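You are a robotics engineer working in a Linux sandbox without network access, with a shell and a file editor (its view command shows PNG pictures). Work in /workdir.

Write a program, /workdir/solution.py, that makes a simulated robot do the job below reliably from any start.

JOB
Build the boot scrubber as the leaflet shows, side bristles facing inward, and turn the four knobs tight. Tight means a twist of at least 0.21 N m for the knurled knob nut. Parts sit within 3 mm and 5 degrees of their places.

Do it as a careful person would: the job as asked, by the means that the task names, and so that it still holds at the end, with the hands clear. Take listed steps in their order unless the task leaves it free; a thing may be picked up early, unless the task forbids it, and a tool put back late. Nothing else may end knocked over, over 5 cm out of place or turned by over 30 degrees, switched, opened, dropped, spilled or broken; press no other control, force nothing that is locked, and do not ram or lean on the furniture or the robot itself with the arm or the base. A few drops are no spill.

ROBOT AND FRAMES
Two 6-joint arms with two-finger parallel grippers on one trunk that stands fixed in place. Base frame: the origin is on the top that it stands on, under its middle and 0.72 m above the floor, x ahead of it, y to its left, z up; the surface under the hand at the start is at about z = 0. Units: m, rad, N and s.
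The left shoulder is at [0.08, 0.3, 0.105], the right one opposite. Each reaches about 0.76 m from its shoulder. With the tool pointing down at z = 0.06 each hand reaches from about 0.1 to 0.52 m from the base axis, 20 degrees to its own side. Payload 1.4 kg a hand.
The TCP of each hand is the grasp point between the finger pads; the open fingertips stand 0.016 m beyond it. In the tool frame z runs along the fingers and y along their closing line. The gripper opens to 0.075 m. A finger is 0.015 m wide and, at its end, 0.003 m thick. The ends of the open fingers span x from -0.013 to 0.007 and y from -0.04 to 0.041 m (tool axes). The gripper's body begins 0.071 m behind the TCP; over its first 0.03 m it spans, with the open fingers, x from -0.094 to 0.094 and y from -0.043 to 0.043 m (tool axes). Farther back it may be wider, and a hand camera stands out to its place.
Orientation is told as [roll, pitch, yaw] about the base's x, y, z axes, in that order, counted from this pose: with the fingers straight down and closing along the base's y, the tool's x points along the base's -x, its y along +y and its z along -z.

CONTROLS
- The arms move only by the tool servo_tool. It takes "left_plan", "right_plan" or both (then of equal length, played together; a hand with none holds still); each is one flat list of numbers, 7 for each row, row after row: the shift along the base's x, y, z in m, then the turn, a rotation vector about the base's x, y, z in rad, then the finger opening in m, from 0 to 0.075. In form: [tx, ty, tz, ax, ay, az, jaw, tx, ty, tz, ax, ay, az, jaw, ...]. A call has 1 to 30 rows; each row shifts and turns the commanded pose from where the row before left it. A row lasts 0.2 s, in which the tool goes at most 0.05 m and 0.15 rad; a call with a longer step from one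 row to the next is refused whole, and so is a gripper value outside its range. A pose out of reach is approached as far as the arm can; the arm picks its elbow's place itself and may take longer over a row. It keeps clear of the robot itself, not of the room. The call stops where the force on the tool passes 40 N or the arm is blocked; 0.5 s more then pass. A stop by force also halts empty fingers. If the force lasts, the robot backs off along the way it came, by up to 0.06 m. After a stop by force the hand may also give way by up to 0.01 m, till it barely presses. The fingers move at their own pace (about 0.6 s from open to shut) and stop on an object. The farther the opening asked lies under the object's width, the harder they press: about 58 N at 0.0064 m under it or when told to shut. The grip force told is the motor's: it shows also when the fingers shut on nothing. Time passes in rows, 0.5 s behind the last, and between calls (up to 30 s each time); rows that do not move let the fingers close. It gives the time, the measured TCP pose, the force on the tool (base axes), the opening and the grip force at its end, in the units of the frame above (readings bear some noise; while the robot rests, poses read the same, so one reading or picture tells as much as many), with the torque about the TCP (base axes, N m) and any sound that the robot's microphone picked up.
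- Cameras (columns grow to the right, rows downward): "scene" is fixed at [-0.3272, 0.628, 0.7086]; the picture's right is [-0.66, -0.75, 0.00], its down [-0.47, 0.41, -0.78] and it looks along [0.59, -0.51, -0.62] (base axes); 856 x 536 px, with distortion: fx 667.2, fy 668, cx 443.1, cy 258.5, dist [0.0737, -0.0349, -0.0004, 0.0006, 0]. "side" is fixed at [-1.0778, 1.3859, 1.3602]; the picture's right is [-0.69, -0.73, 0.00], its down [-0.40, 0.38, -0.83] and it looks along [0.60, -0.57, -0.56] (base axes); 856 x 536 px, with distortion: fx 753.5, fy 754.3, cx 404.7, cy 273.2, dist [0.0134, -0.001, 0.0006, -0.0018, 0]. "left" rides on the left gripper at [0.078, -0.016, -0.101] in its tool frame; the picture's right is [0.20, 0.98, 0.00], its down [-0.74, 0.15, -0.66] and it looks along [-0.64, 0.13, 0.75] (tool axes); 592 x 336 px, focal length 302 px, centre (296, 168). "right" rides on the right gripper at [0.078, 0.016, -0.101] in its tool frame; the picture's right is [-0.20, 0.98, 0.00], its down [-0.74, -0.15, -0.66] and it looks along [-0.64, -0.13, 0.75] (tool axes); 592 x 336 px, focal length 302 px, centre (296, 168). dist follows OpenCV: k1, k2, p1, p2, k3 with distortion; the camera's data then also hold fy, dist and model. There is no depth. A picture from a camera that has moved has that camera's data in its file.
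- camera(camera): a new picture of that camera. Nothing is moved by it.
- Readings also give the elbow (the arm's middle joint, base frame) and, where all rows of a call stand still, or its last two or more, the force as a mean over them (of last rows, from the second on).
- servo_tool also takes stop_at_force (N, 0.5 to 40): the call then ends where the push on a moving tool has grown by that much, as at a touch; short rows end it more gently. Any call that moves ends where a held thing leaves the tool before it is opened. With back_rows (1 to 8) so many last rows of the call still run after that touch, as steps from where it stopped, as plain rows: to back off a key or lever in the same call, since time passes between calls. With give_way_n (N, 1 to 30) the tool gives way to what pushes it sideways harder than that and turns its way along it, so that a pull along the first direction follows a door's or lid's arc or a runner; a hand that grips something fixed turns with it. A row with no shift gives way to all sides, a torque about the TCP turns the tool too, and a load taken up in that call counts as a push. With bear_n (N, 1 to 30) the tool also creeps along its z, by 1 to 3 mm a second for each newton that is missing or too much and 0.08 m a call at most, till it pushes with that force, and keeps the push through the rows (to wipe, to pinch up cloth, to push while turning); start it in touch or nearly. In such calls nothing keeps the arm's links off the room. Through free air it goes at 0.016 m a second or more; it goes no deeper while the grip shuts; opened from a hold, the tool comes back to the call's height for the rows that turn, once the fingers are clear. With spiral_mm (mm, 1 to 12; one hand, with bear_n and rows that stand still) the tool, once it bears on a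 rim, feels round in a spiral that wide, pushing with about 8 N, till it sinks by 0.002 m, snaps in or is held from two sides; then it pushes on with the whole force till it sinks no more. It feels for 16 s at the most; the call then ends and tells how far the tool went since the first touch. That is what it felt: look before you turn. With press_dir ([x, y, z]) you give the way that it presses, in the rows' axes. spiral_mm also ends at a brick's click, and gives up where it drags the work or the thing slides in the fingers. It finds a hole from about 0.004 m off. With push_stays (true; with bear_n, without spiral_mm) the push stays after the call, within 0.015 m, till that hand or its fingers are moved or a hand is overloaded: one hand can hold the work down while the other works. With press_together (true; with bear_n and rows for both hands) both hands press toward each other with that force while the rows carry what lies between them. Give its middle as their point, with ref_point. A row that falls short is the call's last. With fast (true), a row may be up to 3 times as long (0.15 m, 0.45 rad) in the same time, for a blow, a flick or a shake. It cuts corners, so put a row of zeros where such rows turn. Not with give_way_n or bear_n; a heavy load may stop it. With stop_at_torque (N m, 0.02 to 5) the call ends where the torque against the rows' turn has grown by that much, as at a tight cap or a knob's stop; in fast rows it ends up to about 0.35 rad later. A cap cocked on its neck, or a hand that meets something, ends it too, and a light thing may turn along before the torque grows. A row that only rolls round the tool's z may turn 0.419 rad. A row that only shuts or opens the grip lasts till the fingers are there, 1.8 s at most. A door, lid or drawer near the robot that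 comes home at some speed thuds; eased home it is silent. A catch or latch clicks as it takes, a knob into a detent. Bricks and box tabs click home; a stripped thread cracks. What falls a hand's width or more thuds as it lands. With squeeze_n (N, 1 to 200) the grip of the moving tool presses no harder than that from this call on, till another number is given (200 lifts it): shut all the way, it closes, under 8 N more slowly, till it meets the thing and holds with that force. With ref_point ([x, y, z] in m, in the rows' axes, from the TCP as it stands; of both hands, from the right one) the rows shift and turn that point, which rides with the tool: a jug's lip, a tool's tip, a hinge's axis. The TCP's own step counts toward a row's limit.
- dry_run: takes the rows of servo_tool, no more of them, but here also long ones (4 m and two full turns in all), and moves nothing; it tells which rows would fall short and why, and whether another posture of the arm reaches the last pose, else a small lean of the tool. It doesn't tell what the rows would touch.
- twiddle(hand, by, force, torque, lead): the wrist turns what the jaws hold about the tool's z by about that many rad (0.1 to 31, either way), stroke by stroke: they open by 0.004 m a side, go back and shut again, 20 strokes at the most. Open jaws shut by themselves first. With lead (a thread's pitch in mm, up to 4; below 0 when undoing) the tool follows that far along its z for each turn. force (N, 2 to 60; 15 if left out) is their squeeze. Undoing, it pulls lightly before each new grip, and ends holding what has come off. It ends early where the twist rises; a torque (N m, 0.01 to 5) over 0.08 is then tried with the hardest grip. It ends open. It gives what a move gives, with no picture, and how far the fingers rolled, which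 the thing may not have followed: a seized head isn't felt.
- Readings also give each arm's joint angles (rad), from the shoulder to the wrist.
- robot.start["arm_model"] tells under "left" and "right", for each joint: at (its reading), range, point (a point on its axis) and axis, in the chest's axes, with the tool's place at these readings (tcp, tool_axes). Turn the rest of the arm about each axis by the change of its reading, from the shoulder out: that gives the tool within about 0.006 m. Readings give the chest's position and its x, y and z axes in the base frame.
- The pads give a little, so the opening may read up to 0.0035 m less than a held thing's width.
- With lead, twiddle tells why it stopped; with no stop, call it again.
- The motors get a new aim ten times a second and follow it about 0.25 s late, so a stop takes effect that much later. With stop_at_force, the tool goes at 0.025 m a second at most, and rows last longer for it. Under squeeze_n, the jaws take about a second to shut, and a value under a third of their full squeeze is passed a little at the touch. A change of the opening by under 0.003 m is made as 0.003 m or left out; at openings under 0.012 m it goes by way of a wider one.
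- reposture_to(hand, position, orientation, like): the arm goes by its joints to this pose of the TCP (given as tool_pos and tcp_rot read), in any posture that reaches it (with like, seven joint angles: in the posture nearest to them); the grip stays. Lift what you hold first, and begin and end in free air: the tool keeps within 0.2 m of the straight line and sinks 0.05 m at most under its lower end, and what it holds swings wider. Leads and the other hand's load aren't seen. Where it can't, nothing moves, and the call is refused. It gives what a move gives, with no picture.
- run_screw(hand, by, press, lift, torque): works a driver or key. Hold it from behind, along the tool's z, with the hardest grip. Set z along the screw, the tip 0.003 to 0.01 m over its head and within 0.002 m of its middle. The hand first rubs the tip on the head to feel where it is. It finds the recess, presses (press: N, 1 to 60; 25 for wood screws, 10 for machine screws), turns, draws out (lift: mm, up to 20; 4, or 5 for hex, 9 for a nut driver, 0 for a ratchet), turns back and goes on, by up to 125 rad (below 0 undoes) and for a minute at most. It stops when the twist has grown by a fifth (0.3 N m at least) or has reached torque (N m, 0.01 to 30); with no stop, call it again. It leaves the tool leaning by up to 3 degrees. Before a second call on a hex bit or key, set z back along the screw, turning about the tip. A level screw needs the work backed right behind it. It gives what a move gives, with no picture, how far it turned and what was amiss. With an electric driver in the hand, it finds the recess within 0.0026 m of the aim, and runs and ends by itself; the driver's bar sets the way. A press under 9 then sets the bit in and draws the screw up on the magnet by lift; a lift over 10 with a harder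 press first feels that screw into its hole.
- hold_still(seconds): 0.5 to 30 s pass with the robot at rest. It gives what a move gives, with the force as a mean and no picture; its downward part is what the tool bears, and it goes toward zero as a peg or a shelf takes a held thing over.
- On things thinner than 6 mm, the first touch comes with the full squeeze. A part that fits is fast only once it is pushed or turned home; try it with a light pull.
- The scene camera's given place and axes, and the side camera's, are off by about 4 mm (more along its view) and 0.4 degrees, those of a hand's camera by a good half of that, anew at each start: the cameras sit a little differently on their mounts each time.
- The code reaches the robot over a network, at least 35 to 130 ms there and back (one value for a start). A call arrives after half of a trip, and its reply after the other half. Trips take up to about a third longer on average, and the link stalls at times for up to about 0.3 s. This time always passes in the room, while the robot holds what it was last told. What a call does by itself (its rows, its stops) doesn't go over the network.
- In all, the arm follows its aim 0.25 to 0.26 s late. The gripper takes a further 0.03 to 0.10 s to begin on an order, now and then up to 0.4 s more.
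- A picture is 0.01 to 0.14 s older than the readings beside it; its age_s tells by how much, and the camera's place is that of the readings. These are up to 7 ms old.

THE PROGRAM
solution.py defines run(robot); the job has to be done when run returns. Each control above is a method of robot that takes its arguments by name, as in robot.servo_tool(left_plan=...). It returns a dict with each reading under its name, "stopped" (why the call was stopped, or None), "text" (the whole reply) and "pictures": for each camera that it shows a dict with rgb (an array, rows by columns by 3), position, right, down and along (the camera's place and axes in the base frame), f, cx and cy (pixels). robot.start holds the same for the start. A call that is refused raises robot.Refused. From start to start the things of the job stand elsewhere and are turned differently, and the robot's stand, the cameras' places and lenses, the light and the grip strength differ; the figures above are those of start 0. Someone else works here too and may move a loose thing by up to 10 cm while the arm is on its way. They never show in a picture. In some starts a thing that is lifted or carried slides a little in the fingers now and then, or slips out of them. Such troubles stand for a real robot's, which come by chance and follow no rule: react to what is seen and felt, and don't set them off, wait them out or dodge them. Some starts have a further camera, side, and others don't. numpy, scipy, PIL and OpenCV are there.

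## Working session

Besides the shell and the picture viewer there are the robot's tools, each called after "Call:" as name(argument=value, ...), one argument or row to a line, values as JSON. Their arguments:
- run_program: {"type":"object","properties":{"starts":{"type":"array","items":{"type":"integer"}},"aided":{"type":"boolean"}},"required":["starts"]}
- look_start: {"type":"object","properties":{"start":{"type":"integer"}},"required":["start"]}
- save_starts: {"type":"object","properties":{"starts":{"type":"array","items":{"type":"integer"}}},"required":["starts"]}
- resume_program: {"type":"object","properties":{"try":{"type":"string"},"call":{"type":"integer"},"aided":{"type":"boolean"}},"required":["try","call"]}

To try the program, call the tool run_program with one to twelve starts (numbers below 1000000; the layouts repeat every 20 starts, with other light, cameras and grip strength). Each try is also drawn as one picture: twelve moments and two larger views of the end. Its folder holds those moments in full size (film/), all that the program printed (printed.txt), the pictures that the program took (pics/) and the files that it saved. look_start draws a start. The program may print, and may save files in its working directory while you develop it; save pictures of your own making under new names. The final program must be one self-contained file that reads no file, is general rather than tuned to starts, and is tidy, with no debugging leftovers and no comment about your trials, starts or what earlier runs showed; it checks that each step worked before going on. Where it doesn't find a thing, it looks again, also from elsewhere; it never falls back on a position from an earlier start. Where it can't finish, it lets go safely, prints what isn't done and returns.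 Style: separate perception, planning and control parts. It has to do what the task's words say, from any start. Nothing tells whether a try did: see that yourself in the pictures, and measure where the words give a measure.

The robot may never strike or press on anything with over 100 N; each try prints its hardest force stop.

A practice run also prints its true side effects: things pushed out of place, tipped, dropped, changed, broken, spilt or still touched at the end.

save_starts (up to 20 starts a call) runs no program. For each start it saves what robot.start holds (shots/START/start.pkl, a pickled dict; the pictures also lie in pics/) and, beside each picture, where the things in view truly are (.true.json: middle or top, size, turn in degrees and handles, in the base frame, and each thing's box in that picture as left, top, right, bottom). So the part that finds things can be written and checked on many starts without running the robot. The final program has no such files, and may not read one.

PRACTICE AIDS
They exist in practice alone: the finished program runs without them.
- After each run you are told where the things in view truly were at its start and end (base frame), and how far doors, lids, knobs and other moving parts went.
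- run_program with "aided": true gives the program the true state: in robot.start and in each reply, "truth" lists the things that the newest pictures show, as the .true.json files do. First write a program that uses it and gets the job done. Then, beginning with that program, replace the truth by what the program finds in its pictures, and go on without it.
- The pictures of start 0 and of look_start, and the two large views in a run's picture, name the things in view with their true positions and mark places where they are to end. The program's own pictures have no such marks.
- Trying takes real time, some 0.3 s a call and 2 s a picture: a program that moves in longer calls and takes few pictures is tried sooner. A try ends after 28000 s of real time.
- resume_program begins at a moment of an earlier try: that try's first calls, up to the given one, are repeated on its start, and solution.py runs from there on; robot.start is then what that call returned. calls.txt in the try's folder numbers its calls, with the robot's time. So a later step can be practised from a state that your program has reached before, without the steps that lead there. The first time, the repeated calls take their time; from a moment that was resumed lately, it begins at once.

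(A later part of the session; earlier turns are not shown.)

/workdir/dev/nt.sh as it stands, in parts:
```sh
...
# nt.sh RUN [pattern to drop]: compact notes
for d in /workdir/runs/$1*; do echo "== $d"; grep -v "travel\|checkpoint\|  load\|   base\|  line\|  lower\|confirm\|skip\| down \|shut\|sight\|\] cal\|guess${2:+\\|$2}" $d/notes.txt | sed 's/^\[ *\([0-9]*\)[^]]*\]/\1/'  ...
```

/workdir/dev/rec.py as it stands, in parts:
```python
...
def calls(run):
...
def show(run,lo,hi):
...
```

```bash
cd /workdir; ls runs; awk '/PICK.*knob/{f=1} f' runs/017_start2/notes.txt | grep -v "travel\|checkpoint" | sed 's/^\[ *\([0-9]*\)[^]]*\]/\1/' | tr -s ' ' | cut -c1-200 | head -90
```

```text
002_start16
003_start16
004_start0
004_start1
004_start16
004_start2
005_start0
006_start0
007_start0
008_start0
009_start0
010_start0
010_start11
011_start0
011_start1
011_start12
011_start15
011_start16
011_start17
011_start19
011_start4
011_start5
011_start7
011_start8
011_start9
012_start3
013_start3
014_start3
015_start3
016_start3
017_start1
017_start2
017_start5
017_start9
487 PICK right knob [ 440.6 -202.1 19.9] yaw 0 tilt 0 grasp 6 cost 0.3 0.2
489 confirm knob 0.66 28 [ 0.6 0.3 -0.2] [0. 0. 0.]
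489 confirm knob 0.93 32 [ 1.2 -0.4 0.6] [ 0. -0. 0.]
491 confirm knob 0.71 45 [ 1.3 0.4 -0.7] [0.1 0. 0. ]
491 confirm knob 0.79 47 [ 0.4 -0.6 -0.1] [ 0. -0.2 -0. ]
492 down [ 0.3 0.7 0.8 -0.2 0.1 -0.1]
493 shut 31.6 32.0
495 load knob 0.83 40 [ 0.1 -0.3 -1.5 -0. -1. 0. ]
495 TO True [237.3 -43.1 128.4] 0.1
497 load knob 0.73 35 [-0.3 0.3 0.6 -0.1 -0.2 0.1]
497 base 0.75 113 [-0.8 1.8 0.9 0.1 0.1 0.1] 1.9
500 load knob 0.55 26 [ 0.7 0.1 -1. 0.3 0. -0.1]
500 base 0.78 90 [-0. 0.7 0.4 0.1 0.1 -0. ] 0.7
500 line [[-1.0, 0.5, 0.6]] [ 0.1 -0.2 0. ]
504 load knob 0.57 32 [-0.2 0.1 0.2 0.2 -0.2 -0.1]
504 base 0.82 72 [ 0.8 -0.6 -0.4 0. 0. -0. ] 1.1
504 line [[-0.3, 0.8, 0.5]] [ 0.3 -0.3 0.2]
507 load knob 0.57 28 [-0. -0.4 -0.1 0. 0.1 -0. ]
507 base 0.81 74 [-0.3 -0.2 -0.5 0. 0.1 0.1] 0.5
507 line [[1.1, -0.3, -0.3]] [-0.2 0. 0. ]
510 load knob 0.56 27 [-0.4 0.2 0.4 -0.1 0.2 0. ]
510 base 0.83 79 [-0.9 -0.1 -0.4 0. 0.1 0.1] 1.1
510 line [[1.1, 0.2, -0.5]] [-0.4 0.2 -0.1]
512 load knob 0.55 31 [ 0.2 0.4 -0.1 0. 0.1 -0. ]
512 base 0.83 82 [-0.4 -0.4 -0.2 0. 0.1 0.1] 0.6
512 line [[0.2, 0.0, -0.4]] [-0. 0. -0.1]
514 load knob 0.55 27 [ 0. -0.4 -0.3 0.1 -0. -0. ]
514 base 0.82 87 [-1.1 0.6 0.2 0.1 0.1 0.1] 1.4
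514 peck knob [0. 0.] seen [0.5] at [ 0.3 -0.3]
516 load knob 0.56 27 [-0.6 0.2 -0.3 -0. -0.4 0. ]
516 base 0.77 89 [-1. 0.3 0.8 0. 0. 0.1] 1.3
516 line [[-0.6, -1.0, 1.8]] [ 0.3 0. -0.2]
519 load knob 0.54 26 [ 0.8 0. 0.7 0.1 0.2 -0. ]
519 base 0.84 83 [-0.6 -0. 0.3 0. 0. 0.1] 0.7
519 line [[-0.5, -0.7, -0.8]] [-0.7 -0. 0.3]
521 load knob 0.56 27 [-0.3 0. -0. -0.2 0.1 0.1]
521 base 0.86 74 [ 0.2 -0.2 -0.2 0. 0.1 -0. ] 0.5
521 line [[-0.4, 0.1, -0.4]] [-0.2 -0. 0.2]
523 load knob 0.56 28 [ 0.3 -0.4 -0. 0.1 -0.3 -0. ]
523 base 0.84 69 [ 0.6 -0.6 -0.6 0. 0.1 -0.1] 1.1
523 peck knob [0. 0.] seen [-0.1] at [-0.5 0.7]
525 load knob 0.58 28 [-0.3 0.1 -0.2 -0.1 0.2 0. ]
525 base 0.84 75 [ 0.6 -0.9 0.4 0. 0. -0.1] 1.4
525 line [[-0.5, 1.6, 0.6]] [0.5 0. 0. ]
527 load knob 0.58 32 [ 0.1 0.2 0.1 0.1 -0.1 -0. ]
527 base 0.77 87 [-0.1 -0.1 0.4 0.1 0.1 -0. ] 0.2
527 line [[-0.2, -0.2, 0.2]] [ 0.2 -0.3 -0.1]
529 load knob 0.56 27 [ 0.5 -0.4 0.1 0.1 0. -0. ]
529 base 0.8 80 [-0.1 -0.3 0.3 0.1 0.1 0. ] 0.4
529 peck knob [-0.2 -1.2] seen [0.3] at [ 0.2 -0.5]
531 load knob 0.54 30 [ 0.3 0.8 -1.8 0.3 -1.3 -0.2]
531 base 0.8 89 [ 0. -0.5 -0. 0.1 0.1 -0.1] 0.6
531 line [[-0.5, -2.8, 4.5]] [ 1.2 -0.5 -0.1]
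534 load knob 0.55 31 [-1.1 -0.2 0.9 -0.1 1.3 0.1]
534 base 0.75 68 [-0.9 0.4 0. 0. 0.1 0.2] 1.3
534 line [[1.1, 0.3, -1.0]] [-1.3 0.5 -0.3]
536 load knob 0.56 27 [ 0.3 -0.2 0.7 -0.1 0. 0. ]
536 base 0.84 78 [-0.9 1.1 -0.1 0.1 0.1 0.2] 1.7
536 line [[-0.5, -0.3, -0.9]] [-0.6 0.2 0.3]
538 load knob 0.58 29 [ 4. -0.3 -3.4 -1.8 -8. 0.7]
538 base 0.81 78 [ 0. 0.3 -0.4 0.1 0. 0.1] 0.4
538 line [[-1.1, -1.3, 2.6]] [8.2 1.8 0.2]
542 load knob 0.71 34 [-3.8 0.2 4.4 1.1 8. -0.5]
542 base 0.75 91 [-0.6 0.7 0.2 0.2 0.1 -0. ] 0.7
542 line [[1.3, 1.0, -2.9]] [-8.2 -1.4 -0.1]
547 load knob 0.57 32 [ 0.5 0.5 -0.6 0.8 -0.6 -0.4]
547 base 0.77 84 [ 0.1 0.4 -0.2 0.1 0.1 -0. ] 0.5
547 peck knob [0.2 1.2] seen [-0.5] at [-0.9 0.2]
549 load knob 0.58 28 [-0.2 -0. 0.1 -0.2 0.3 0.1]
549 base 0.74 86 [-0.3 0.3 0.8 0.1 0.1 -0.1] 0.5
549 line [[-2.0, -0.1, 2.0]] [ 0.9 -0.9 0.1]
553 load knob 0.56 31 [ 0.3 -0.2 0.3 -0. 0.3 0. ]
553 base 0.84 77 [ 0.5 0.1 -0.6 0. 0.1 -0.1] 0.8
553 line [[-0.6, -0.4, 2.1]] [-0.3 -0.2 0.1]
557 load knob 0.56 31 [-0.6 -0. -0.2 0. 0. -0. ]
557 base 0.78 63 [-0.1 -0.5 -0.3 -0. 0.1 0. ] 0.5
557 line [[0.7, 0.5, -0.8]] [-0.1 0.2 -0.1]
560 load knob 0.54 30 [ 2. 0.4 -3.9 0.8 -1.4 -0.4]
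560 base 0.8 77 [-0.1 -0.6 -0.3 0. 0. 0.1] 0.8
560 line [[0.2, -2.7, 3.3]] [ 1.4 -0.9 -0.2]
563 load knob 0.46 24 [ 0.4 -0. 0. -0.3 0.5 0.1]
563 base 0.77 60 [-0.7 1. -0.1 0.1 0.1 0.1] 1.4
563 line [[0.2, -2.2, -0.5]] [-0.4 0.2 -0. ]
566 load knob 0.43 25 [ 3.6 1.4 -5.5 -0.5 -6. 0.1]
566 base 0.74 70 [-1.3 0.6 -0.2 0.1 0.1 0.2] 1.7
566 peck knob [ 1. -0.1] seen [-6.2] at [ 0.4 -2.6]
568 load knob 0.48 30 [ 1.6 -2.9 -0.2 -2.5 -3.9 0.7]
568 base 0.79 62 [-0.1 -0. 0.6 0.1 0.1 0. ] 0.2
568 line [[2.5, -2.9, 3.8]] [9.7 3.2 0.3]
572 load knob 0.52 29 [-2.9 0.2 4.2 -1.2 2.8 0.2]
```

```bash
cd /workdir; ls runs/017_start2 runs/017_start2/film | head -40; for s in 1 2; do grep -c . runs/017_start$s/notes.txt; grep "PICK\|SETBACK" runs/017_start$s/notes.txt | sed 's/^\[ *\([0-9]*\) *\([0-9.]*\)[^]]*\]/\1 \2/' | tr -s ' ' | cut -c1-130; done
```

```text
runs/017_start2:
calls.txt
ck
film
film.png
notes.txt
pics
printed.txt
rec.pkl
solution.py
start.pkl

runs/017_start2/film:
00_0s.png
01_36s.png
02_84s.png
03_130s.png
04_216s.png
05_300s.png
06_374s.png
07_519s.png
08_719s.png
09_887s.png
10_1042s.png
11_1180s.png
719
73 162.2 PICK left red sole brush [290.4 372.7 31.2] yaw -0 tilt 0 grasp 3 cost 0.3 0.1
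95 205.3 PICK left red sole brush [290.6 235.7 29.9] yaw -0 tilt 0 grasp 3 cost 0.6 0.2
117 231.0 PICK left red sole brush [290.5 304.7 31. ] yaw -0 tilt 0 grasp 2 cost 0.8 0.0
185 290.1 PICK left scraper bar [290. 439. 25.1] yaw 0 tilt 0 grasp 4 cost 1.2 0.1
211 326.2 PICK left scraper bar [289.7 495. 25.1] yaw -0 tilt 0 grasp 12 cost 2.2 0.4
281 405.6 PICK left sleeve [428.3 328.1 21.2] yaw -1 tilt 0 grasp 2 cost 0.8 0.2
307 438.3 PICK left sleeve [485.9 307.7 21.9] yaw -1 tilt 0 grasp 1 cost 1.2 0.6
337 475.5 PICK left sleeve [436.6 474.6 22.9] yaw 0 tilt 0 grasp 6 cost 1.3 0.4
361 506.6 PICK left sleeve [472.1 465.3 23.8] yaw -0 tilt 0 grasp 7 cost 2.4 0.4
386 544.5 PICK right blue side brush [ 291.5 -200.4 26. ] yaw 0 tilt 0 grasp 18 cost 0.9 0.6
411 575.4 PICK left blue side brush [ 291.2 -119.8 25.4] yaw -180 tilt 0 grasp 39 cost 0.7 0.5
435 611.1 PICK right yellow side brush [ 291.9 -280. 27.2] yaw 180 tilt 0 grasp 36 cost 3.8 0.0
453 642.4 PICK left yellow side brush [ 45.9 -125.3 16.9] yaw 22 tilt 0 grasp 38 cost 0.5 0.2
476 679.2 PICK right yellow side brush [ 329. -443.8 23. ] yaw 147 tilt 5 grasp 39 cost 4.3 0.3
494 704.9 PICK left yellow side brush [120.8 1. 17.6] yaw -90 tilt 0 grasp 19 cost 0.9 0.2
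517 736.5 PICK right knob [ 478. -302.9 24.3] yaw 34 tilt 0 grasp 6 cost 0.4 0.3
651 1001.8 PICK right knob [ 455.9 -197.6 23.6] yaw 0 tilt 0 grasp 6 cost 1.2 0.3
666 1018.5 SETBACK the base isn't where it was
679 1048.7 PICK left knob [121.1 -80.3 13.8] yaw 135 tilt 0 grasp 6 cost 0.9 0.2
695 1067.5 SETBACK the base isn't where it was
713 1111.7 PICK left knob [119.5 80.9 13.2] yaw -120 tilt 0 grasp 5 cost 1.4 0.0
725 1125.7 SETBACK the base isn't where it was
738
84 176.2 PICK left red sole brush [277.9 230.7 31. ] yaw -0 tilt 0 grasp 2 cost 0.3 0.2
107 215.8 PICK left red sole brush [278.2 299. 31.7] yaw -0 tilt 0 grasp 2 cost 0.7 0.2
135 245.3 PICK left red sole brush [277.5 368.7 30.3] yaw -0 tilt 1 grasp 2 cost 0.8 0.1
139 249.8 SETBACK not where it was seen: red sole brush
157 276.9 PICK left red sole brush [305.6 278.1 30.3] yaw 1 tilt 0 grasp 3 cost 0.9 0.0
202 322.3 PICK left scraper bar [237.9 493.3 25.4] yaw 171 tilt 0 grasp 4 cost 1.1 0.1
226 355.1 PICK left scraper bar [278.8 433. 22.4] yaw -0 tilt 0 grasp 4 cost 1.9 0.1
249 386.5 PICK left sleeve [415.5 387.5 25.3] yaw -0 tilt 0 grasp 2 cost 0.7 0.2
273 417.2 PICK left sleeve [443.4 480. 25. ] yaw -0 tilt 0 grasp 2 cost 0.9 0.3
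300 448.6 PICK left sleeve [475.1 427.8 25.8] yaw 1 tilt 0 grasp 2 cost 1.1 0.3
333 503.1 PICK left sleeve [443.1 240.7 23.2] yaw 0 tilt 0 grasp 1 cost 2.3 0.5
364 548.1 PICK right blue side brush [ 275.3 -203.9 25.8] yaw 0 tilt 0 grasp 18 cost 0.8 0.6
388 580.4 PICK left blue side brush [ 275.8 -124.5 25.5] yaw 180 tilt 0 grasp 38 cost 0.9 0.8
413 614.2 PICK right yellow side brush [ 274.7 -365.2 24.3] yaw -0 tilt 0 grasp 10 cost 1.1 0.6
437 640.7 PICK right yellow side brush [ 275.2 -285.3 24.4] yaw -180 tilt 0 grasp 36 cost 3.9 0.0
457 674.9 PICK left yellow side brush [ 45.1 -124.6 16.4] yaw 23 tilt 0 grasp 31 cost 0.5 0.3
487 713.4 PICK right knob [ 440.6 -202.1 19.9] yaw 0 tilt 0 grasp 6 cost 0.3 0.2
699 1076.9 PICK right knob [ 481.6 -349. 19.8] yaw 11 tilt 0 grasp 6 cost 0.8 0.3
720 1098.3 SETBACK the base isn't where it was
```

```bash
cd /workdir; awk '/PICK.*knob/{f=1} f' runs/017_start1/notes.txt | grep -v "travel\|checkpoint" | sed 's/^\[ *\([0-9]*\)[^]]*\]/\1/' | tr -s ' ' | cut -c1-190 | head -100 | grep -v "  load\| load" | head -80
```

```text
517 PICK right knob [ 478. -302.9 24.3] yaw 34 tilt 0 grasp 6 cost 0.4 0.3
519 confirm knob 0.96 33 [ 0.2 2.1 -1. ] [-0.1 -0. -0. ]
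521 confirm knob 0.8 51 [ 0.8 -0.4 -0.2] [-0. -0.2 0. ]
522 down [ 0.1 0.1 -0.2 0.2 -0. -0.1]
523 shut 31.6 32.0
525 TO True [251.1 -38.2 128.4] 0.1
527 base 0.81 107 [-2. 1.1 0.6 0. 0.2 0.1] 2.4
530 base 0.93 100 [-1.1 1. 0.2 0.1 0.1 0.1] 1.6
530 line [[-0.5, 0.3, 0.9]] [ 0.4 -0.1 -0.1]
533 base 0.89 93 [-1.1 0.4 -0.2 0.1 0.1 0.1] 1.3
533 line [[-0.7, 0.1, 0.2]] [-0.2 0.2 0.1]
535 base 0.83 88 [-0.4 0.2 -0.3 0. 0.1 -0. ] 0.3
535 line [[0.1, 0.8, 0.2]] [0.1 0. 0.2]
537 base 0.82 91 [-0.1 -0.5 -0.3 0. 0.1 -0. ] 0.6
537 line [[-0.0, 1.1, 0.2]] [ 0.4 -0. 0.2]
539 base 0.83 91 [ 0. -0.4 -0.1 0. 0.1 -0. ] 0.5
539 line [[-0.0, 0.5, 0.3]] [ 0.6 -0.1 0.2]
542 base 0.85 90 [-1.4 0.7 -0.5 0. 0.1 0.2] 1.9
542 peck knob [0. 0.] seen [-1.] at [ 1.5 -0.1]
544 base 0.86 95 [-1.6 0.8 -0. 0. 0.1 0.2] 2.1
544 line [[0.8, -1.0, 1.9]] [-0.9 0.1 -0.5]
546 base 0.85 89 [-0.3 -0.3 -0.3 0. 0.1 0.1] 0.4
546 line [[-0.6, 0.1, 0.1]] [-0.6 0.3 0. ]
548 base 0.85 88 [-0.3 -0.2 -0.2 0.1 0.2 -0. ] 0.3
548 line [[0.1, 0.4, -0.6]] [ 0.1 -0.1 0.1]
550 base 0.87 88 [-0.4 -0.3 -0.3 0. 0.1 0.1] 0.7
550 peck knob [0. 0.] seen [2.4] at [-0. 0.8]
553 base 0.66 28 [-0. 0.3 0.7 -0. -0. 0.1] 0.5
553 pull -3.6257514700503286 125.42400587530864
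557 stroke right 5 -232.5 149.99999999999997
557 rise right 4.0000000000000036
560 base 0.93 20 [-0.1 -0.5 -0.4 -0. 0. -0. ] 0.5
560 knob 0.82 47 [ 0.1 -0.6 0.2] true [251.3 -38.4 125.4]
565 turn 0 None lag [-0.7 -0.8 0.3] off [ 1. -0.6 -0.3] M [-0. 0. 0.1] jt [0.06, -0.11, 0.67, 0.77, -0.02, -0.19] open 31.5
570 turn 1 None lag [-0.1 -1.1 0.8] off [ 1.1 -0.3 -0.3] M [-0.4 0.2 0.1] jt [0.01, 0.07, 0.18, 0.51, 0.15, -0.2] open 31.5
575 turn 2 None lag [-0.3 -0.4 0.7] off [ 0.5 -0.1 -0.8] M [-0. -0.1 0.1] jt [-0.13, -0.13, 0.41, 0.48, 0.19, -0.18] open 31.6
581 turn 3 None lag [-0.6 -0.5 0.8] off [ 0.7 -0.7 -0.7] M [-0.3 0.2 0.1] jt [-0.03, 0.21, 0.48, 0.56, 0.1, -0.19] open 31.6
584 base 0.95 44 [-1.3 0.2 -0.3 -0. 0.1 0.2] 1.6
584 knob 0.83 49 [-1. 0.2 -0.6] true [251.1 -38.1 123.3]
588 turn 4 None lag [-0.1 -1.1 0.2] off [ 2.9 -1.3 -1.1] M [-0.4 0.1 0.1] jt [0.05, 0.66, 0.42, 0.2, 0.17, -0.11] open 31.6
594 turn 5 None lag [-0.6 -0.9 0.5] off [ 2.4 -1.2 -0.4] M [-0.2 -0. 0.1] jt [0.02, 0.08, 0.43, 0.48, 0.18, -0.16] open 31.6
599 turn 6 None lag [-0.4 -0.9 1. ] off [ 2.7 -1.5 0. ] M [-0.4 0. 0.1] jt [0.36, 0.31, 0.4, 0.39, 0.07, -0.13] open 31.6
604 turn 7 None lag [-0.6 -0.7 0.5] off [ 1.7 -1.3 -0.8] M [-0.2 0.1 0.1] jt [-0.14, 0.02, 0.19, 0.38, 0.11, -0.14] open 31.6
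607 base 0.95 44 [-1.4 0. -0.4 -0. 0.1 0.1] 1.6
607 knob 0.8 51 [-1.1 0. -0.7] true [251.1 -38.1 121.2]
610 turn 8 None lag [-0.6 -0.9 1.1] off [ 2.1 -1. 0.3] M [-0.3 0.1 0.1] jt [-0.04, -0.11, -0.06, 0.29, 0.23, -0.17] open 31.6
616 turn 9 None lag [-1. -0.7 0.5] off [ 3. -1.6 -0.7] M [-0.1 -0.1 0.1] jt [0.11, -0.22, 0.06, 0.21, 0.1, -0.1] open 31.6
621 turn 10 None lag [-0.5 -1.2 0.9] off [ 3.8 -1.8 -0.4] M [-0.4 0. 0. ] jt [0.04, 0.06, 0.14, 0.37, 0.22, -0.11] open 31.6
626 turn 11 None lag [-0.8 -0.9 0.2] off [ 2.7 -1.2 -0.6] M [-0. -0.1 0.1] jt [-0.07, -0.15, 0.34, 0.44, 0.15, -0.17] open 31.6
629 base 0.96 44 [-1.4 0.2 -0.2 -0. 0.1 0.1] 1.5
629 knob 0.81 51 [-1.1 0.2 -0.4] true [251.1 -38.1 119.1]
632 turn 12 None lag [-0.6 -0.8 0.4] off [ 3.1 -1.7 -0.5] M [-0.2 -0. 0. ] jt [-0.07, 0.38, 1.09, 0.87, 0.23, -0.16] open 31.6
637 turn 13 None lag [-0.5 -1. 1.4] off [ 2. -1.2 -0.7] M [-0.4 0.1 0.1] jt [0.14, 0.29, 0.31, 0.41, 0.11, -0.19] open 31.6
643 turn 14 None lag [-0.5 -1.7 0.8] off [ 2.7 -1.5 -0.8] M [-0.4 0.1 0.1] jt [0.25, 0.35, 0.36, 0.36, 0.12, -0.16] open 31.6
648 TEXT ['stopped in row 10 (right hand): the torque grew by the amount asked; the commanded pose is now the measured one']
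648 turn 15 stopped in row 10 (right hand): the torque grew by the amount asked; the commanded pose is now the measured one lag [ -0.6 -0.1 101.3] off [0.7 0.2 0. ] M [-0.1 -0.1 -0. ] jt [-0
650 base 0.73 151 [-0.8 0.8 0.2 -0. 0.1 0.2] 1.5
650 knob 0.72 45 [-0.5 0.4 -0.1] true [251. -38.4 117.5]
651 PICK right knob [ 455.9 -197.6 23.6] yaw 0 tilt 0 grasp 6 cost 1.2 0.3
651 rise right 12.00000000000001
654 confirm knob 0.66 39 [-0.3 -0.4 -0.9] [0.2 0. 0. ]
654 confirm knob 0.78 39 [ 0. -0.2 -0.8] [ 0. -0. 0.]
656 confirm knob 0.65 39 [ 0.3 -0.1 0.1] [0.2 0.1 0. ]
656 confirm knob 0.59 28 [ 0.3 -0.4 -0.6] [ 0.1 -0. 0. ]
657 down [ 0.2 -0. 0.4 0. 0.1 0.1]
658 shut 30.9 32.0
660 TO True [421.1 -37.9 128.4] 0.9
662 base 0.79 79 [-0.8 1.7 -0.1 0.1 0. 0.1] 2.0
666 base 0.8 49 [-5.7 10. 1.4 0.1 0.3 0.9] 13.0
666 SETBACK the base isn't where it was
667 rise right 12.00000000000001
675 confirm knob 0.85 47 [ 1.2 -0.7 -0.1] [ 0.1 0. -0. ]
678 follow 0.77 187 [ 0.3 -0.7 -0.4 0.1 0.2 0. ]
679 PICK left knob [121.1 -80.3 13.8] yaw 135 tilt 0 grasp 6 cost 0.9 0.2
681 confirm knob 0.94 37 [ 0.4 -0.5 0.5] [ 0. -0. -0.]
683 confirm knob 0.78 50 [-0.7 -0.7 -0.1] [-0.1 -0. -0. ]
684 down [-0.9 0.7 0. 0. 0.2 -0.1]
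685 shut 31.6 32.0
687 TO True [250.7 161.8 128.4] 0.2
689 base 0.61 24 [ 0.3 0.1 1.3 0.3 -0.1 0.8] 2.1
```

```bash
cd /workdir/dev; python rec.py 017_start2 500 514 523 529 566 547
```

```text
[500, 514, 523, 529, 547, 566]
```

View /workdir/v/a.png

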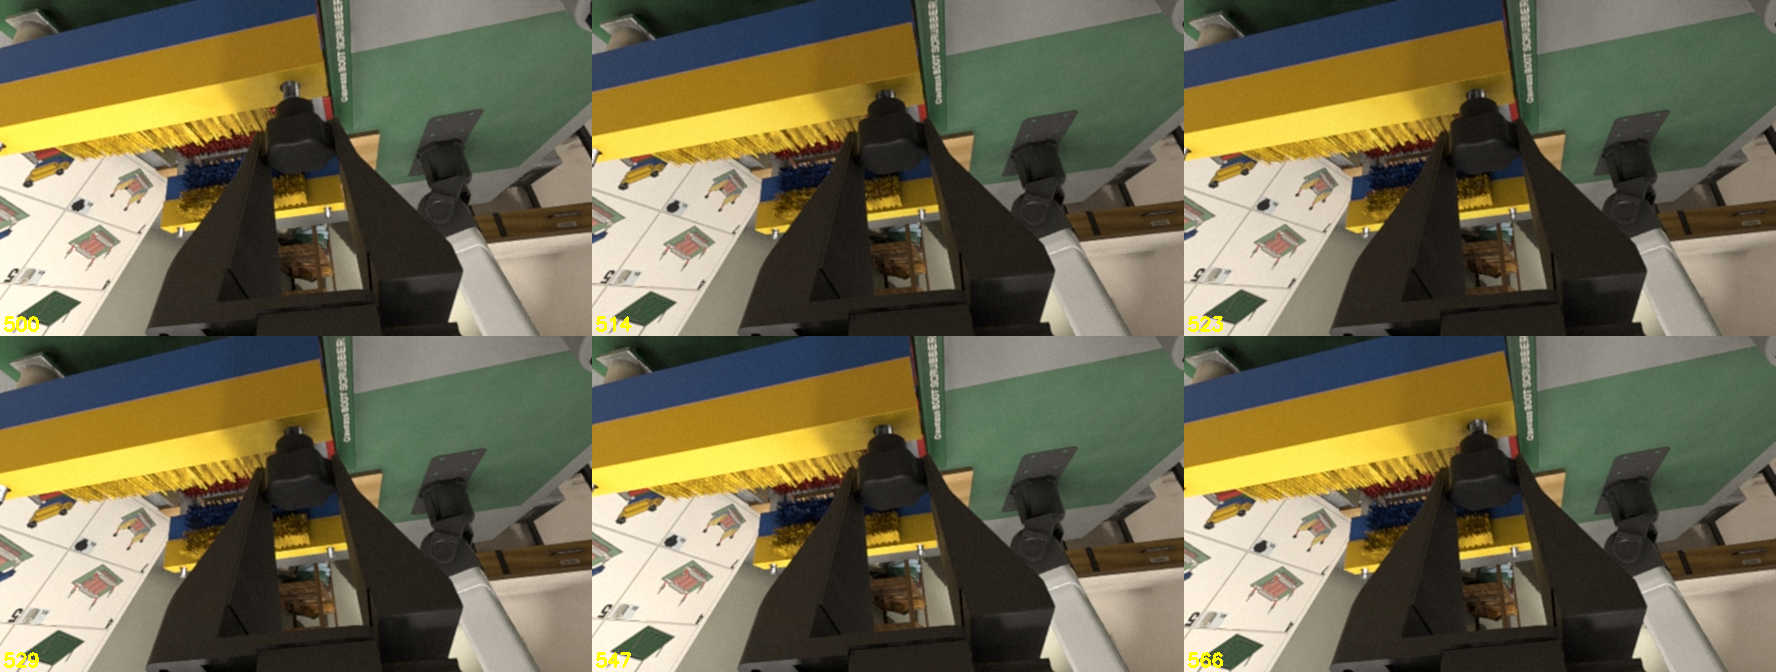

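```bash
cd /workdir; grep -l "spiral" runs/*/solution.py runs/*/calls.txt dev/*.py 2>/dev/null; cat dev/x3.py | head -60; grep -h "spiral\|bear" runs/*/calls.txt | head -20 | cut -c1-250
```

```text
runs/008_start0/solution.py
dev/x2.py
def run(robot):
    link, (L, R) = setup(robot)
    a = R
    goq(L, tool_at([0.3, 0.36, 0.2], 0, 25))
    for y, stud, tilt, yaw0, span in ((-0.132, np.array([0.24, -0.042, 0.1284]), 0, 150, 190), (-0.202, np.array([0.41, -0.042, 0.1284]), 35, 90, 108)):
        a.grip(0.055); goq(a, tool_at([0.36, -0.22, 0.2], 0, 25))
        P = shift(0.445, y, 0.009); G = tool_at([0, 0, 0.02], 24, tilt) @ shift(z=-0.007)
        goq(a, shift(z=0.05) @ P @ G); P = knobfit(a, P); C = frame(P[:3, 3])
        a.move(C @ G, step=0.015); settle(a, C @ G, 2); P = knobfit(a, P); held = inverse(a.pose) @ P
        a.grip(0, squeeze_n=25); state(a, 'shut')
        a.move(shift(z=0.06) @ a.pose, step=0.02); P = knobfit(a, a.pose @ held); held = inverse(a.pose) @ P
        T = frame(stud + [0, 0, 0.004]) @ turn(UP, (yaw0 - 24) * DEG + heading(P)) @ inverse(held)
        note(a.calibration.solve(T), a.calibration.solve(turn_about(stud, -UP * span * DEG) @ T))
        goq(a, turn_about(stud, -UP * span * DEG / 2) @ shift(0.0, -0.05, 0.0) @ T); goq(a, T)
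        held, T = align(a, KNOB, held, stud + [0, 0, 0.003], tol=.6)
        centre = (T @ held)[:3, 3]; T0 = T
        def rep(tag):
            K = a.pose @ held; note(tag, 'knob', (K[:3, 3] - centre) / MM - [0, 0, -3], 'tilt', K[:2, 2] / DEG, 'jt', jt(a), 'F', a.reading('wrist_force'), 'M', a.reading('wrist_torque'), a.opening, link.readings['stopped'] or '', [l for l in link.readings['text'].split('\n') if not l.startswith(('left', 'right', 'clock', 'chest', 'head pan'))] or '')
        T = shift(z=-0.010) @ T
        a.move(T, step=0.004, touching=True); rep('press'); inhand(a, KNOB, held); note(truth(link))
        for k in range(4):
            T = swing(a, T, centre, -span * DEG / 4, touching=True); rep('turn')
        inhand(a, KNOB, held)
        a.move(shift(z=0.013) @ T, step=0.004, touching=True); rep('pull')
        T = shift(z=0.004) @ T; a.move(T, step=0.004, touching=True); rep('back')
        for k in range(4):
            a.grip(0.044); rep('open')
            T = swing(a, T, centre, span * DEG); rep('return')
            K = knobfit(a, frame(centre - [0, 0, 0.006]))
            if np.linalg.norm(K[:2, 3] - centre[:2]) > 0.005: break
            a.grip(0, squeeze_n=15); rep('shut')
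            if a.opening < 0.02: break
            T = swing(a, T, centre, -span * DEG, dz=-0.0005, touching=True); rep('stroke'); note(truth(link))
        a.grip(0.044)
        if tilt == 0:
            T = swing(a, T, centre, span * DEG / 2)
            for k in range(4):
                link.call('twiddle', hand='right', by=25, force=15, lead=1.25); rep('twiddle'); K = knobfit(a, shift(*centre[:2], a.pose[2, 3] - 0.027)); note(truth(link))
            a.aim = a.read_pose; a.grip(0.055); a.move(shift(0, -0.03, 0) @ a.pose @ turn(Y_AXIS, 0)); a.move(tool_at([0.24, -0.1, 0.18], 50, 20))
    a.grip(0.055); a.move(a.pose @ shift(z=-0.03))
```

```bash
cd /workdir; head -30 runs/017_start1/calls.txt | cut -c1-200; cd dev; python -c "
import rec
rec.show('017_start1',640,650)
rec.show('017_start1',540,556)
" | cut -c1-260
```

```text
1 1.9 s servo_tool
2 3.9 s servo_tool
3 5.3 s servo_tool
4 7.3 s servo_tool
5 7.4 s camera
6 11.9 s servo_tool
7 12.0 s camera
8 18.9 s servo_tool
9 19.0 s camera
10 27.0 s servo_tool
11 29.8 s servo_tool
12 29.9 s camera
13 34.2 s servo_tool
14 34.3 s camera
15 41.0 s servo_tool
16 41.1 s camera
17 44.4 s servo_tool
18 44.4 s camera
19 50.7 s servo_tool
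20 50.9 s camera
21 53.9 s servo_tool
22 54.0 s camera
23 59.1 s servo_tool
24 62.3 s servo_tool
25 62.4 s camera
26 70.2 s servo_tool
27 70.2 s camera
28 73.0 s servo_tool
29 73.0 s camera
30 77.0 s servo_tool
640 r 1 [0.2 0.2 0. ] [ 0.2 -0.1 -0.3] 0.044  -> [250.7 -49.8 145.6] [  2.2 -11.5 129.4] [0.8, -0.1, 0.2] [-0.03, -0.01, -0.02] 0.0437 980.5 
641 r 1 [-0.6 -0.4  0.4] [-0.   0.1 -0.1] 0.044  -> [250.6 -50.  145.9] [  2.2 -11.5 129.4] [1.1, 0.6, 1.1] [0.02, -0.02, 0.02] 0.0437 981.3 
642 r 1 [0. 0. 0.] [0. 0. 0.] 0.0 {'squeeze_n': 30} -> [250.2 -50.1 146.1] [  2.3 -11.7 129.1] [1.3, 2.0, 0.4] [0.03, 0.02, 0.01] 0.0316 982.9 
643 r 22 [-5.5 -1.2 -0.3] [  -5.    -5.3 -149.9] 0.0 {'stop_at_torque': 0.4} -> [246.8 -52.7 145.1] [ -3.1 -12.5 -18.9] [-0.4, 0.3, 0.0] [-0.41, 0.05, 0.09] 0.0316 987.9 
644 r 1 [0. 0. 0.] [0. 0. 0.] 0.044  -> [245.2 -51.  145.2] [ -2.7 -11.5 -19.3] [-0.4, 0.4, -0.2] [0.01, -0.06, 0.05] 0.0437 988.9 
645 r 22 [5. 1. 0.] [  5.    5.4 149.8] 0.044  -> [248.2 -51.3 146.2] [  2.6 -11.5 128.8] [-1.3, -1.9, -0.9] [0.03, -0.06, -0.03] 0.0437 993.9 
646 r 1 [ 1.1  0.7 -0.3] [ 0.1 -0.1  0.2] 0.044  -> [249.5 -49.7 145.8] [  2.1 -11.7 129.2] [1.0, -0.1, 0.1] [-0.03, -0.04, -0.05] 0.0437 994.6 
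647 r 1 [0. 0. 0.] [0. 0. 0.] 0.0 {'squeeze_n': 30} -> [249.8 -49.7 145.8] [  2.1 -11.7 129.3] [-0.2, -0.2, 1.1] [0.05, -0.01, -0.01] 0.0316 996.0 
648 r 22 [-4.8 -1.5 -0.5] [  -5.2   -5.4 -149.8] 0.0 {'stop_at_torque': 0.4} -> [249.4 -51.7 145.4] [ 0.6 -9.4 80.7] [-0.3, -1.0, 0.5] [-0.07, -0.11, -0.01] 0.0316 998.8 ['stopped in row 10 (right hand): the torque grew by the amount asked; the commanded pose 
649 r 1 [0. 0. 0.] [0. 0. 0.] 0.044  -> [249.3 -51.7 145.4] [ 0.6 -9.4 80.3] [-0.5, -0.3, 0.3] [0.01, -0.02, 0.04] 0.0437 999.8 
650 camera {'camera': 'right'}
540 r 1 [ 0.  -0.2 -0.1] [-0.5  0.1 -0.1] 0.0  -> [250.3 -54.  154.2] [  1.3 -21.1  91.5] [-0.9, -0.5, -1.2] [0.02, 0.02, 0.01] 0.0316 759.7 
541 r 5 [ -0.3   0.6 -10.3] [ 0.1  0.1 -0.1] 0.0  -> [250.7 -52.7 151.7] [  1.1 -21.3  91.2] [0.7, 0.8, 5.4] [-0.03, 0.03, 0.02] 0.0316 761.3 
542 camera {'camera': 'right'}
543 r 3 [ 0.1 -0.2 12.5] [-0.  0.  0.] 0.0  -> [250.1 -53.7 156.8] [  1.5 -20.9  91. ] [-1.2, -2.0, -1.3] [0.01, 0.0, 0.01] 0.0316 764.3 
544 camera {'camera': 'right'}
545 r 1 [-0.8  0.6 -2. ] [ 0.8 -0.1  0.4] 0.0  -> [249.7 -53.  154.6] [  1.7 -21.4  91.3] [1.1, 1.7, 0.1] [-0.05, 0.01, 0.01] 0.0316 767.3 
546 camera {'camera': 'right'}
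547 r 1 [ 0.7 -0.4 -0.3] [ 0.5 -0.2 -0.1] 0.0  -> [250.4 -52.9 153.6] [  1.4 -21.9  91.4] [0.4, 1.8, 0.7] [-0.04, 0.02, -0.02] 0.0316 770.5 
548 camera {'camera': 'right'}
549 r 5 [ -0.1  -0.1 -10.1] [-0.1  0.1 -0.1] 0.0  -> [249.8 -52.8 148.2] [  1.1 -22.3  91.5] [2.3, 2.1, 4.8] [-0.18, 0.3, 0.05] 0.0316 772.8 
550 camera {'camera': 'right'}
551 r 14 [-4.   0.1  1.7] [ -3.8  -3.7 -89.8] 0.0  -> [247.4 -53.4 149.6] [ -3.4 -22.3   4.3] [-0.2, -0.6, 0.4] [-0.25, -0.16, 0.08] 0.0316 777.9 
552 r 5 [ 0.1 -0.3 13. ] [-0.  0. -0.] 0.0  -> [246.5 -52.9 150.5] [ -4.1 -21.3   3.6] [-0.4, -6.6, -10.6] [0.35, -0.08, 0.09] 0.0316 779.4 
553 camera {'camera': 'right'}
554 r 4 [-0.1  0.2 -9. ] [ 0. -0.  0.] 0.0  -> [247.  -53.3 150.2] [ -3.8 -21.5   3.4] [3.1, 7.4, 4.8] [-0.71, 0.18, 0.02] 0.0316 781.4 
555 r 1 [0. 0. 0.] [0. 0. 0.] 0.0411  -> [246.5 -53.2 149.6] [ -3.7 -21.5   3.5] [0.0, 1.0, 0.3] [0.0, -0.01, 0.0] 0.0415 782.4 
556 r 1 [0. 0. 0.] [0. 0. 0.] 0.044  -> [247.  -53.9 150.3] [ -3.6 -21.6   3.3] [-1.4, -2.9, -2.9] [0.03, -0.03, -0.03] 0.0445 783.3 
```

```bash
cd /workdir; cat dev/x2.py | cut -c1-260; cat runs/008_start0/notes.txt | tr -s ' ' | cut -c1-330 | tail -40
```

```text
def run(robot):
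    link, (L, R) = setup(robot)
    a = L
    goq(R, tool_at([0.33, -0.25, 0.2], 0, 25))
    goq(a, tool_at([0.38, 0.376, 0.12], 0, 25))
    P = shift(0.416, 0.376, 0.009); G = tool_at([0, 0, 0.012], 12, 20) @ shift(z=-0.011)
    a.grip(0.045); goq(a, P @ G @ shift(z=-0.035)); P = locate(a, SLEEVE, P); P = frame(P[:3, 3])
    a.move(P @ G, step=0.015); settle(a, P @ G, 2); P = locate(a, SLEEVE, P); held = inverse(a.pose) @ P
    a.grip(0, squeeze_n=25); state(a, 'shut')
    a.move(shift(z=0.06) @ a.pose, step=0.02); held, _ = inhand(a, SLEEVE, held, base=False)
    stud = np.array([0.41, 0.158, 0.1284])
    T = frame(stud + [0, 0, 0.006]) @ turn(UP, -35 * DEG) @ inverse(held)
    goq(a, shift(-0.02, 0.04, 0.015) @ T); a.move(T)
    held, T = align(a, SLEEVE, held, stud + [0, 0, 0.004])
    for off in ((0, 0), (0, 1), (0, -1), (1, 0), (-1, 0), (0, 2), (2, 0), (0, -3)):
        T1 = shift(off[0] * MM, off[1] * MM) @ T
        a.move(T1); a.move(T1); e0 = err(a, T)
        a.move(shift(z=-0.014) @ T1, step=0.004, pressing=True)
        note('peck', off, 'from', e0[:3], 'to', err(a, T)[:3], a.reading('wrist_force'))
        a.move(T1, step=0.006)
    held, T = align(a, SLEEVE, held, stud + [0, 0, 0.004])
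    for off in ((0, 2), (-2.5, 0)):
        T1 = shift(off[0] * MM, off[1] * MM) @ T
        a.move(T1); a.move(T1); note('from', err(a, T)[:3])
        a.play([[0] * 6 + [0]] * 2, bear_n=6, spiral_mm=4, press_dir=[0, 0, -1]); note('spiral', err(a, T)); state(a)
        inhand(a, SLEEVE, held)
        if off[0] == 0: a.move(shift(z=T[2, 3] - a.pose[2, 3]) @ a.pose, step=0.01); held, T = align(a, SLEEVE, held, stud + [0, 0, 0.004])
    if err(a, T)[2] < -8:
        a.move(shift(z=0.062 - a.pose[2, 3]) @ a.pose, step=0.012); state(a, 'down'); a.look()
        a.grip(0.035); state(a, 'let go'); a.look()
        a.move(shift(-0.03, 0.012, 0.01) @ a.pose); a.look()
    a.move(shift(z=0.15 - a.pose[2, 3]) @ a.pose); goq(a, tool_at([0.3, 0.36, 0.2], 0, 25))
    # knob with a vertical tool
    a = R
    P = shift(0.445, -0.132, 0.009); G = tool_at([0, 0, 0.02], 24, 0) @ shift(z=-0.009)
    a.grip(0.055); goq(a, shift(z=0.05) @ P @ G); P = locate(a, KNOB, P); P = frame(P[:3, 3])
    a.move(P @ G, step=0.015); settle(a, P @ G, 2); P = locate(a, KNOB, P); held = inverse(a.pose) @ P
    a.grip(0, squeeze_n=25); state(a, 'shut')
    a.move(shift(z=0.06) @ a.pose, step=0.02); held, _ = inhand(a, KNOB, held, base=False)
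    stud = np.array([0.24, -0.042, 0.1284])
    T = frame(stud + [0, 0, 0.004]) @ turn(UP, 70 * DEG) @ inverse(held)
    note(a.calibration.solve(T))
    goq(a, shift(0.0, -0.04, 0.0) @ T); a.move(T)
    held, T = align(a, KNOB, held, stud + [0, 0, 0.003])
    a.move(shift(z=-0.01) @ T, step=0.004, pressing=True); note('press', err(a, T)); state(a); inhand(a, KNOB, held)
    for k in range(3):
        a.play([[0, 0, -0.00008, 0, 0, -0.14, 0]] * 6); note('turn', err(a, T)); state(a)
    inhand(a, KNOB, held)
    a.grip(0.045); a.look(); note(link.robot.camera(camera='scene').get('truth'))
    for k in range(4):
        link.call('twiddle', hand='right', by=25, force=15, lead=1.25); note('twiddle', err(a, T)); state(a); note(link.readings['text'][:600]); a.look()
[ 107 129.5] twiddle [ 0.855 6.862 -4.782 -3.937 -6.794 -144.281]
[ 107 129.5] pos [240.331 -36.07 155.406] open 0.0 grip 0.1 F [ 0.5 -0.1 -0.1] M [-0.01 -0.04 0.02] the jaws are shut, and hold nothing 
[ 107 129.5] clock: 129.5
left_tool_pos: [0.3018, 0.3603, 0.2029]
left_tcp_rot: [0.04, -0.429, -0.038]
left_wrist_force: [0.3, -0.1, 0.3]
left_mean force: [0.59, 0.0, 0.31]
left_wrist_torque: [0.02, -0.03, 0.02]
left_opening: 0.0353
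left_finger_force: 0.1
left_joint angles: [-0.251, -0.271, 0.0, 1.758, 1.229, 1.491, -0.264]
left_elbow: [0.0109, 0.2871, 0.3591]
right_tool_pos: [0.2355, -0.0258, 0.1589]
right_tcp_rot: [-0.026, -0.01, -0.822]
right_wrist_force: [0.5, -0.1, -0.1]
right_mean force: [0.06, -0.07, -0.2]
right_wrist_torque: [-0.01, -0.04, 0.02]
right_opening: 0.0
right_finger_force: 0.1
right_join
[ 109 131.6] twiddle [ 0.855 6.862 -4.782 -3.937 -6.794 -144.281]
[ 109 131.6] pos [240.331 -36.07 155.406] open 0.0 grip 0.1 F [0. 0.2 0.1] M [ 0.02 0.01 -0.04] the jaws are shut, and hold nothing 
[ 109 131.6] clock: 131.6
left_tool_pos: [0.3017, 0.3603, 0.2029]
left_tcp_rot: [0.04, -0.429, -0.038]
left_wrist_force: [-0.2, -0.7, 0.2]
left_mean force: [0.43, -0.01, 0.11]
left_wrist_torque: [0.02, -0.01, -0.01]
left_opening: 0.0353
left_finger_force: 0.1
left_joint angles: [-0.251, -0.271, 0.0, 1.758, 1.229, 1.491, -0.264]
left_elbow: [0.0109, 0.2871, 0.3591]
right_tool_pos: [0.2355, -0.0258, 0.1589]
right_tcp_rot: [-0.026, -0.01, -0.822]
right_wrist_force: [0.0, 0.2, 0.1]
right_mean force: [0.26, 0.17, -0.01]
right_wrist_torque: [0.02, 0.01, -0.04]
right_opening: 0.0
right_finger_force: 0.1
right_joi
```

```bash
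cd /workdir; grep -i "peck\|spiral\|from\|press\|felt\|feel" runs/008_start0/notes.txt | tr -s ' ' | cut -c1-330 | head -30; cd dev; python - <<'E'
import rec
C=rec.calls('008_start0')
for i,(n,kw,r) in enumerate(C):
    if 'spiral_mm' in kw:
        print(i,[l for l in r['text'].split('\n') if not l.startswith(('left','right','chest','head pan'))], r['left_tool_pos'], C[i-1][2].get('left_tool_pos'), C[i-1][2].get('clock'))
E
```

```text
[ 18 19.3] peck (0, 0) from [-0.173 -0.24 -2.081] to [ 0.481 -0.773 -14.923] [ 3.3 -0.9 1.8]
[ 22 23.7] peck (0, 1) from [-0.881 1.414 -0.582] to [ 1.187 1.338 -10.715] [ 0.4 -0.7 -0.3]
[ 26 28.4] peck (0, -1) from [-0.175 -0.275 -0.369] to [ -0.002 -1.263 -14.305] [0.6 1. 0.2]
[ 30 32.9] peck (1, 0) from [ 1.627 0.642 -1.502] to [ 0.196 -0.097 -13.998] [ 2.2 -0.2 1.5]
[ 34 37.3] peck (-1, 0) from [-2.7 0.216 -1.142] to [-1.529 -0.323 -3.682] [ 1.6 -0.6 7.1]
[ 38 41.7] peck (0, 2) from [-0.281 2.409 -0.984] to [ 0.883 1.58 -10.972] [ 1.5 -1.6 1.7]
[ 42 46.2] peck (2, 0) from [ 2.332 1.235 -0.779] to [ 1.599 -0.398 -14.003] [-0.1 0.2 0. ]
[ 46 50.8] peck (0, -3) from [ 0.135 -3.63 0.477] to [ 0.127 -3.366 -3.571] [ 0.7 -0.4 5.6]
[ 54 55.5] from [-0.111 2.008 -1.167]
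[ 55 73.0] spiral [-0.12 0.483 -4.711 -1.827 -6.22 0.746]
[ 64 77.8] from [-0.973 0.15 -4.277]
[ 65 88.4] spiral [ -0.198 0.144 -72.518 -0.11 0.443 -0.198]
[ 94 113.8] press [-0.101 -0.045 -4.944 0.672 -0.134 -0. ]
55 ['clock: 73.0', 'the left tool went since the first touch: [-0.0001, -0.0005, -0.0001]'] [0.4084, 0.1593, 0.1526] [0.4083, 0.161, 0.1555] 55.5
65 ['clock: 88.4', 'the left tool went since the first touch: [0.0005, 0.0002, -0.0527]'] [0.4064, 0.1559, 0.0838] [0.4055, 0.1567, 0.1521] 77.8
```

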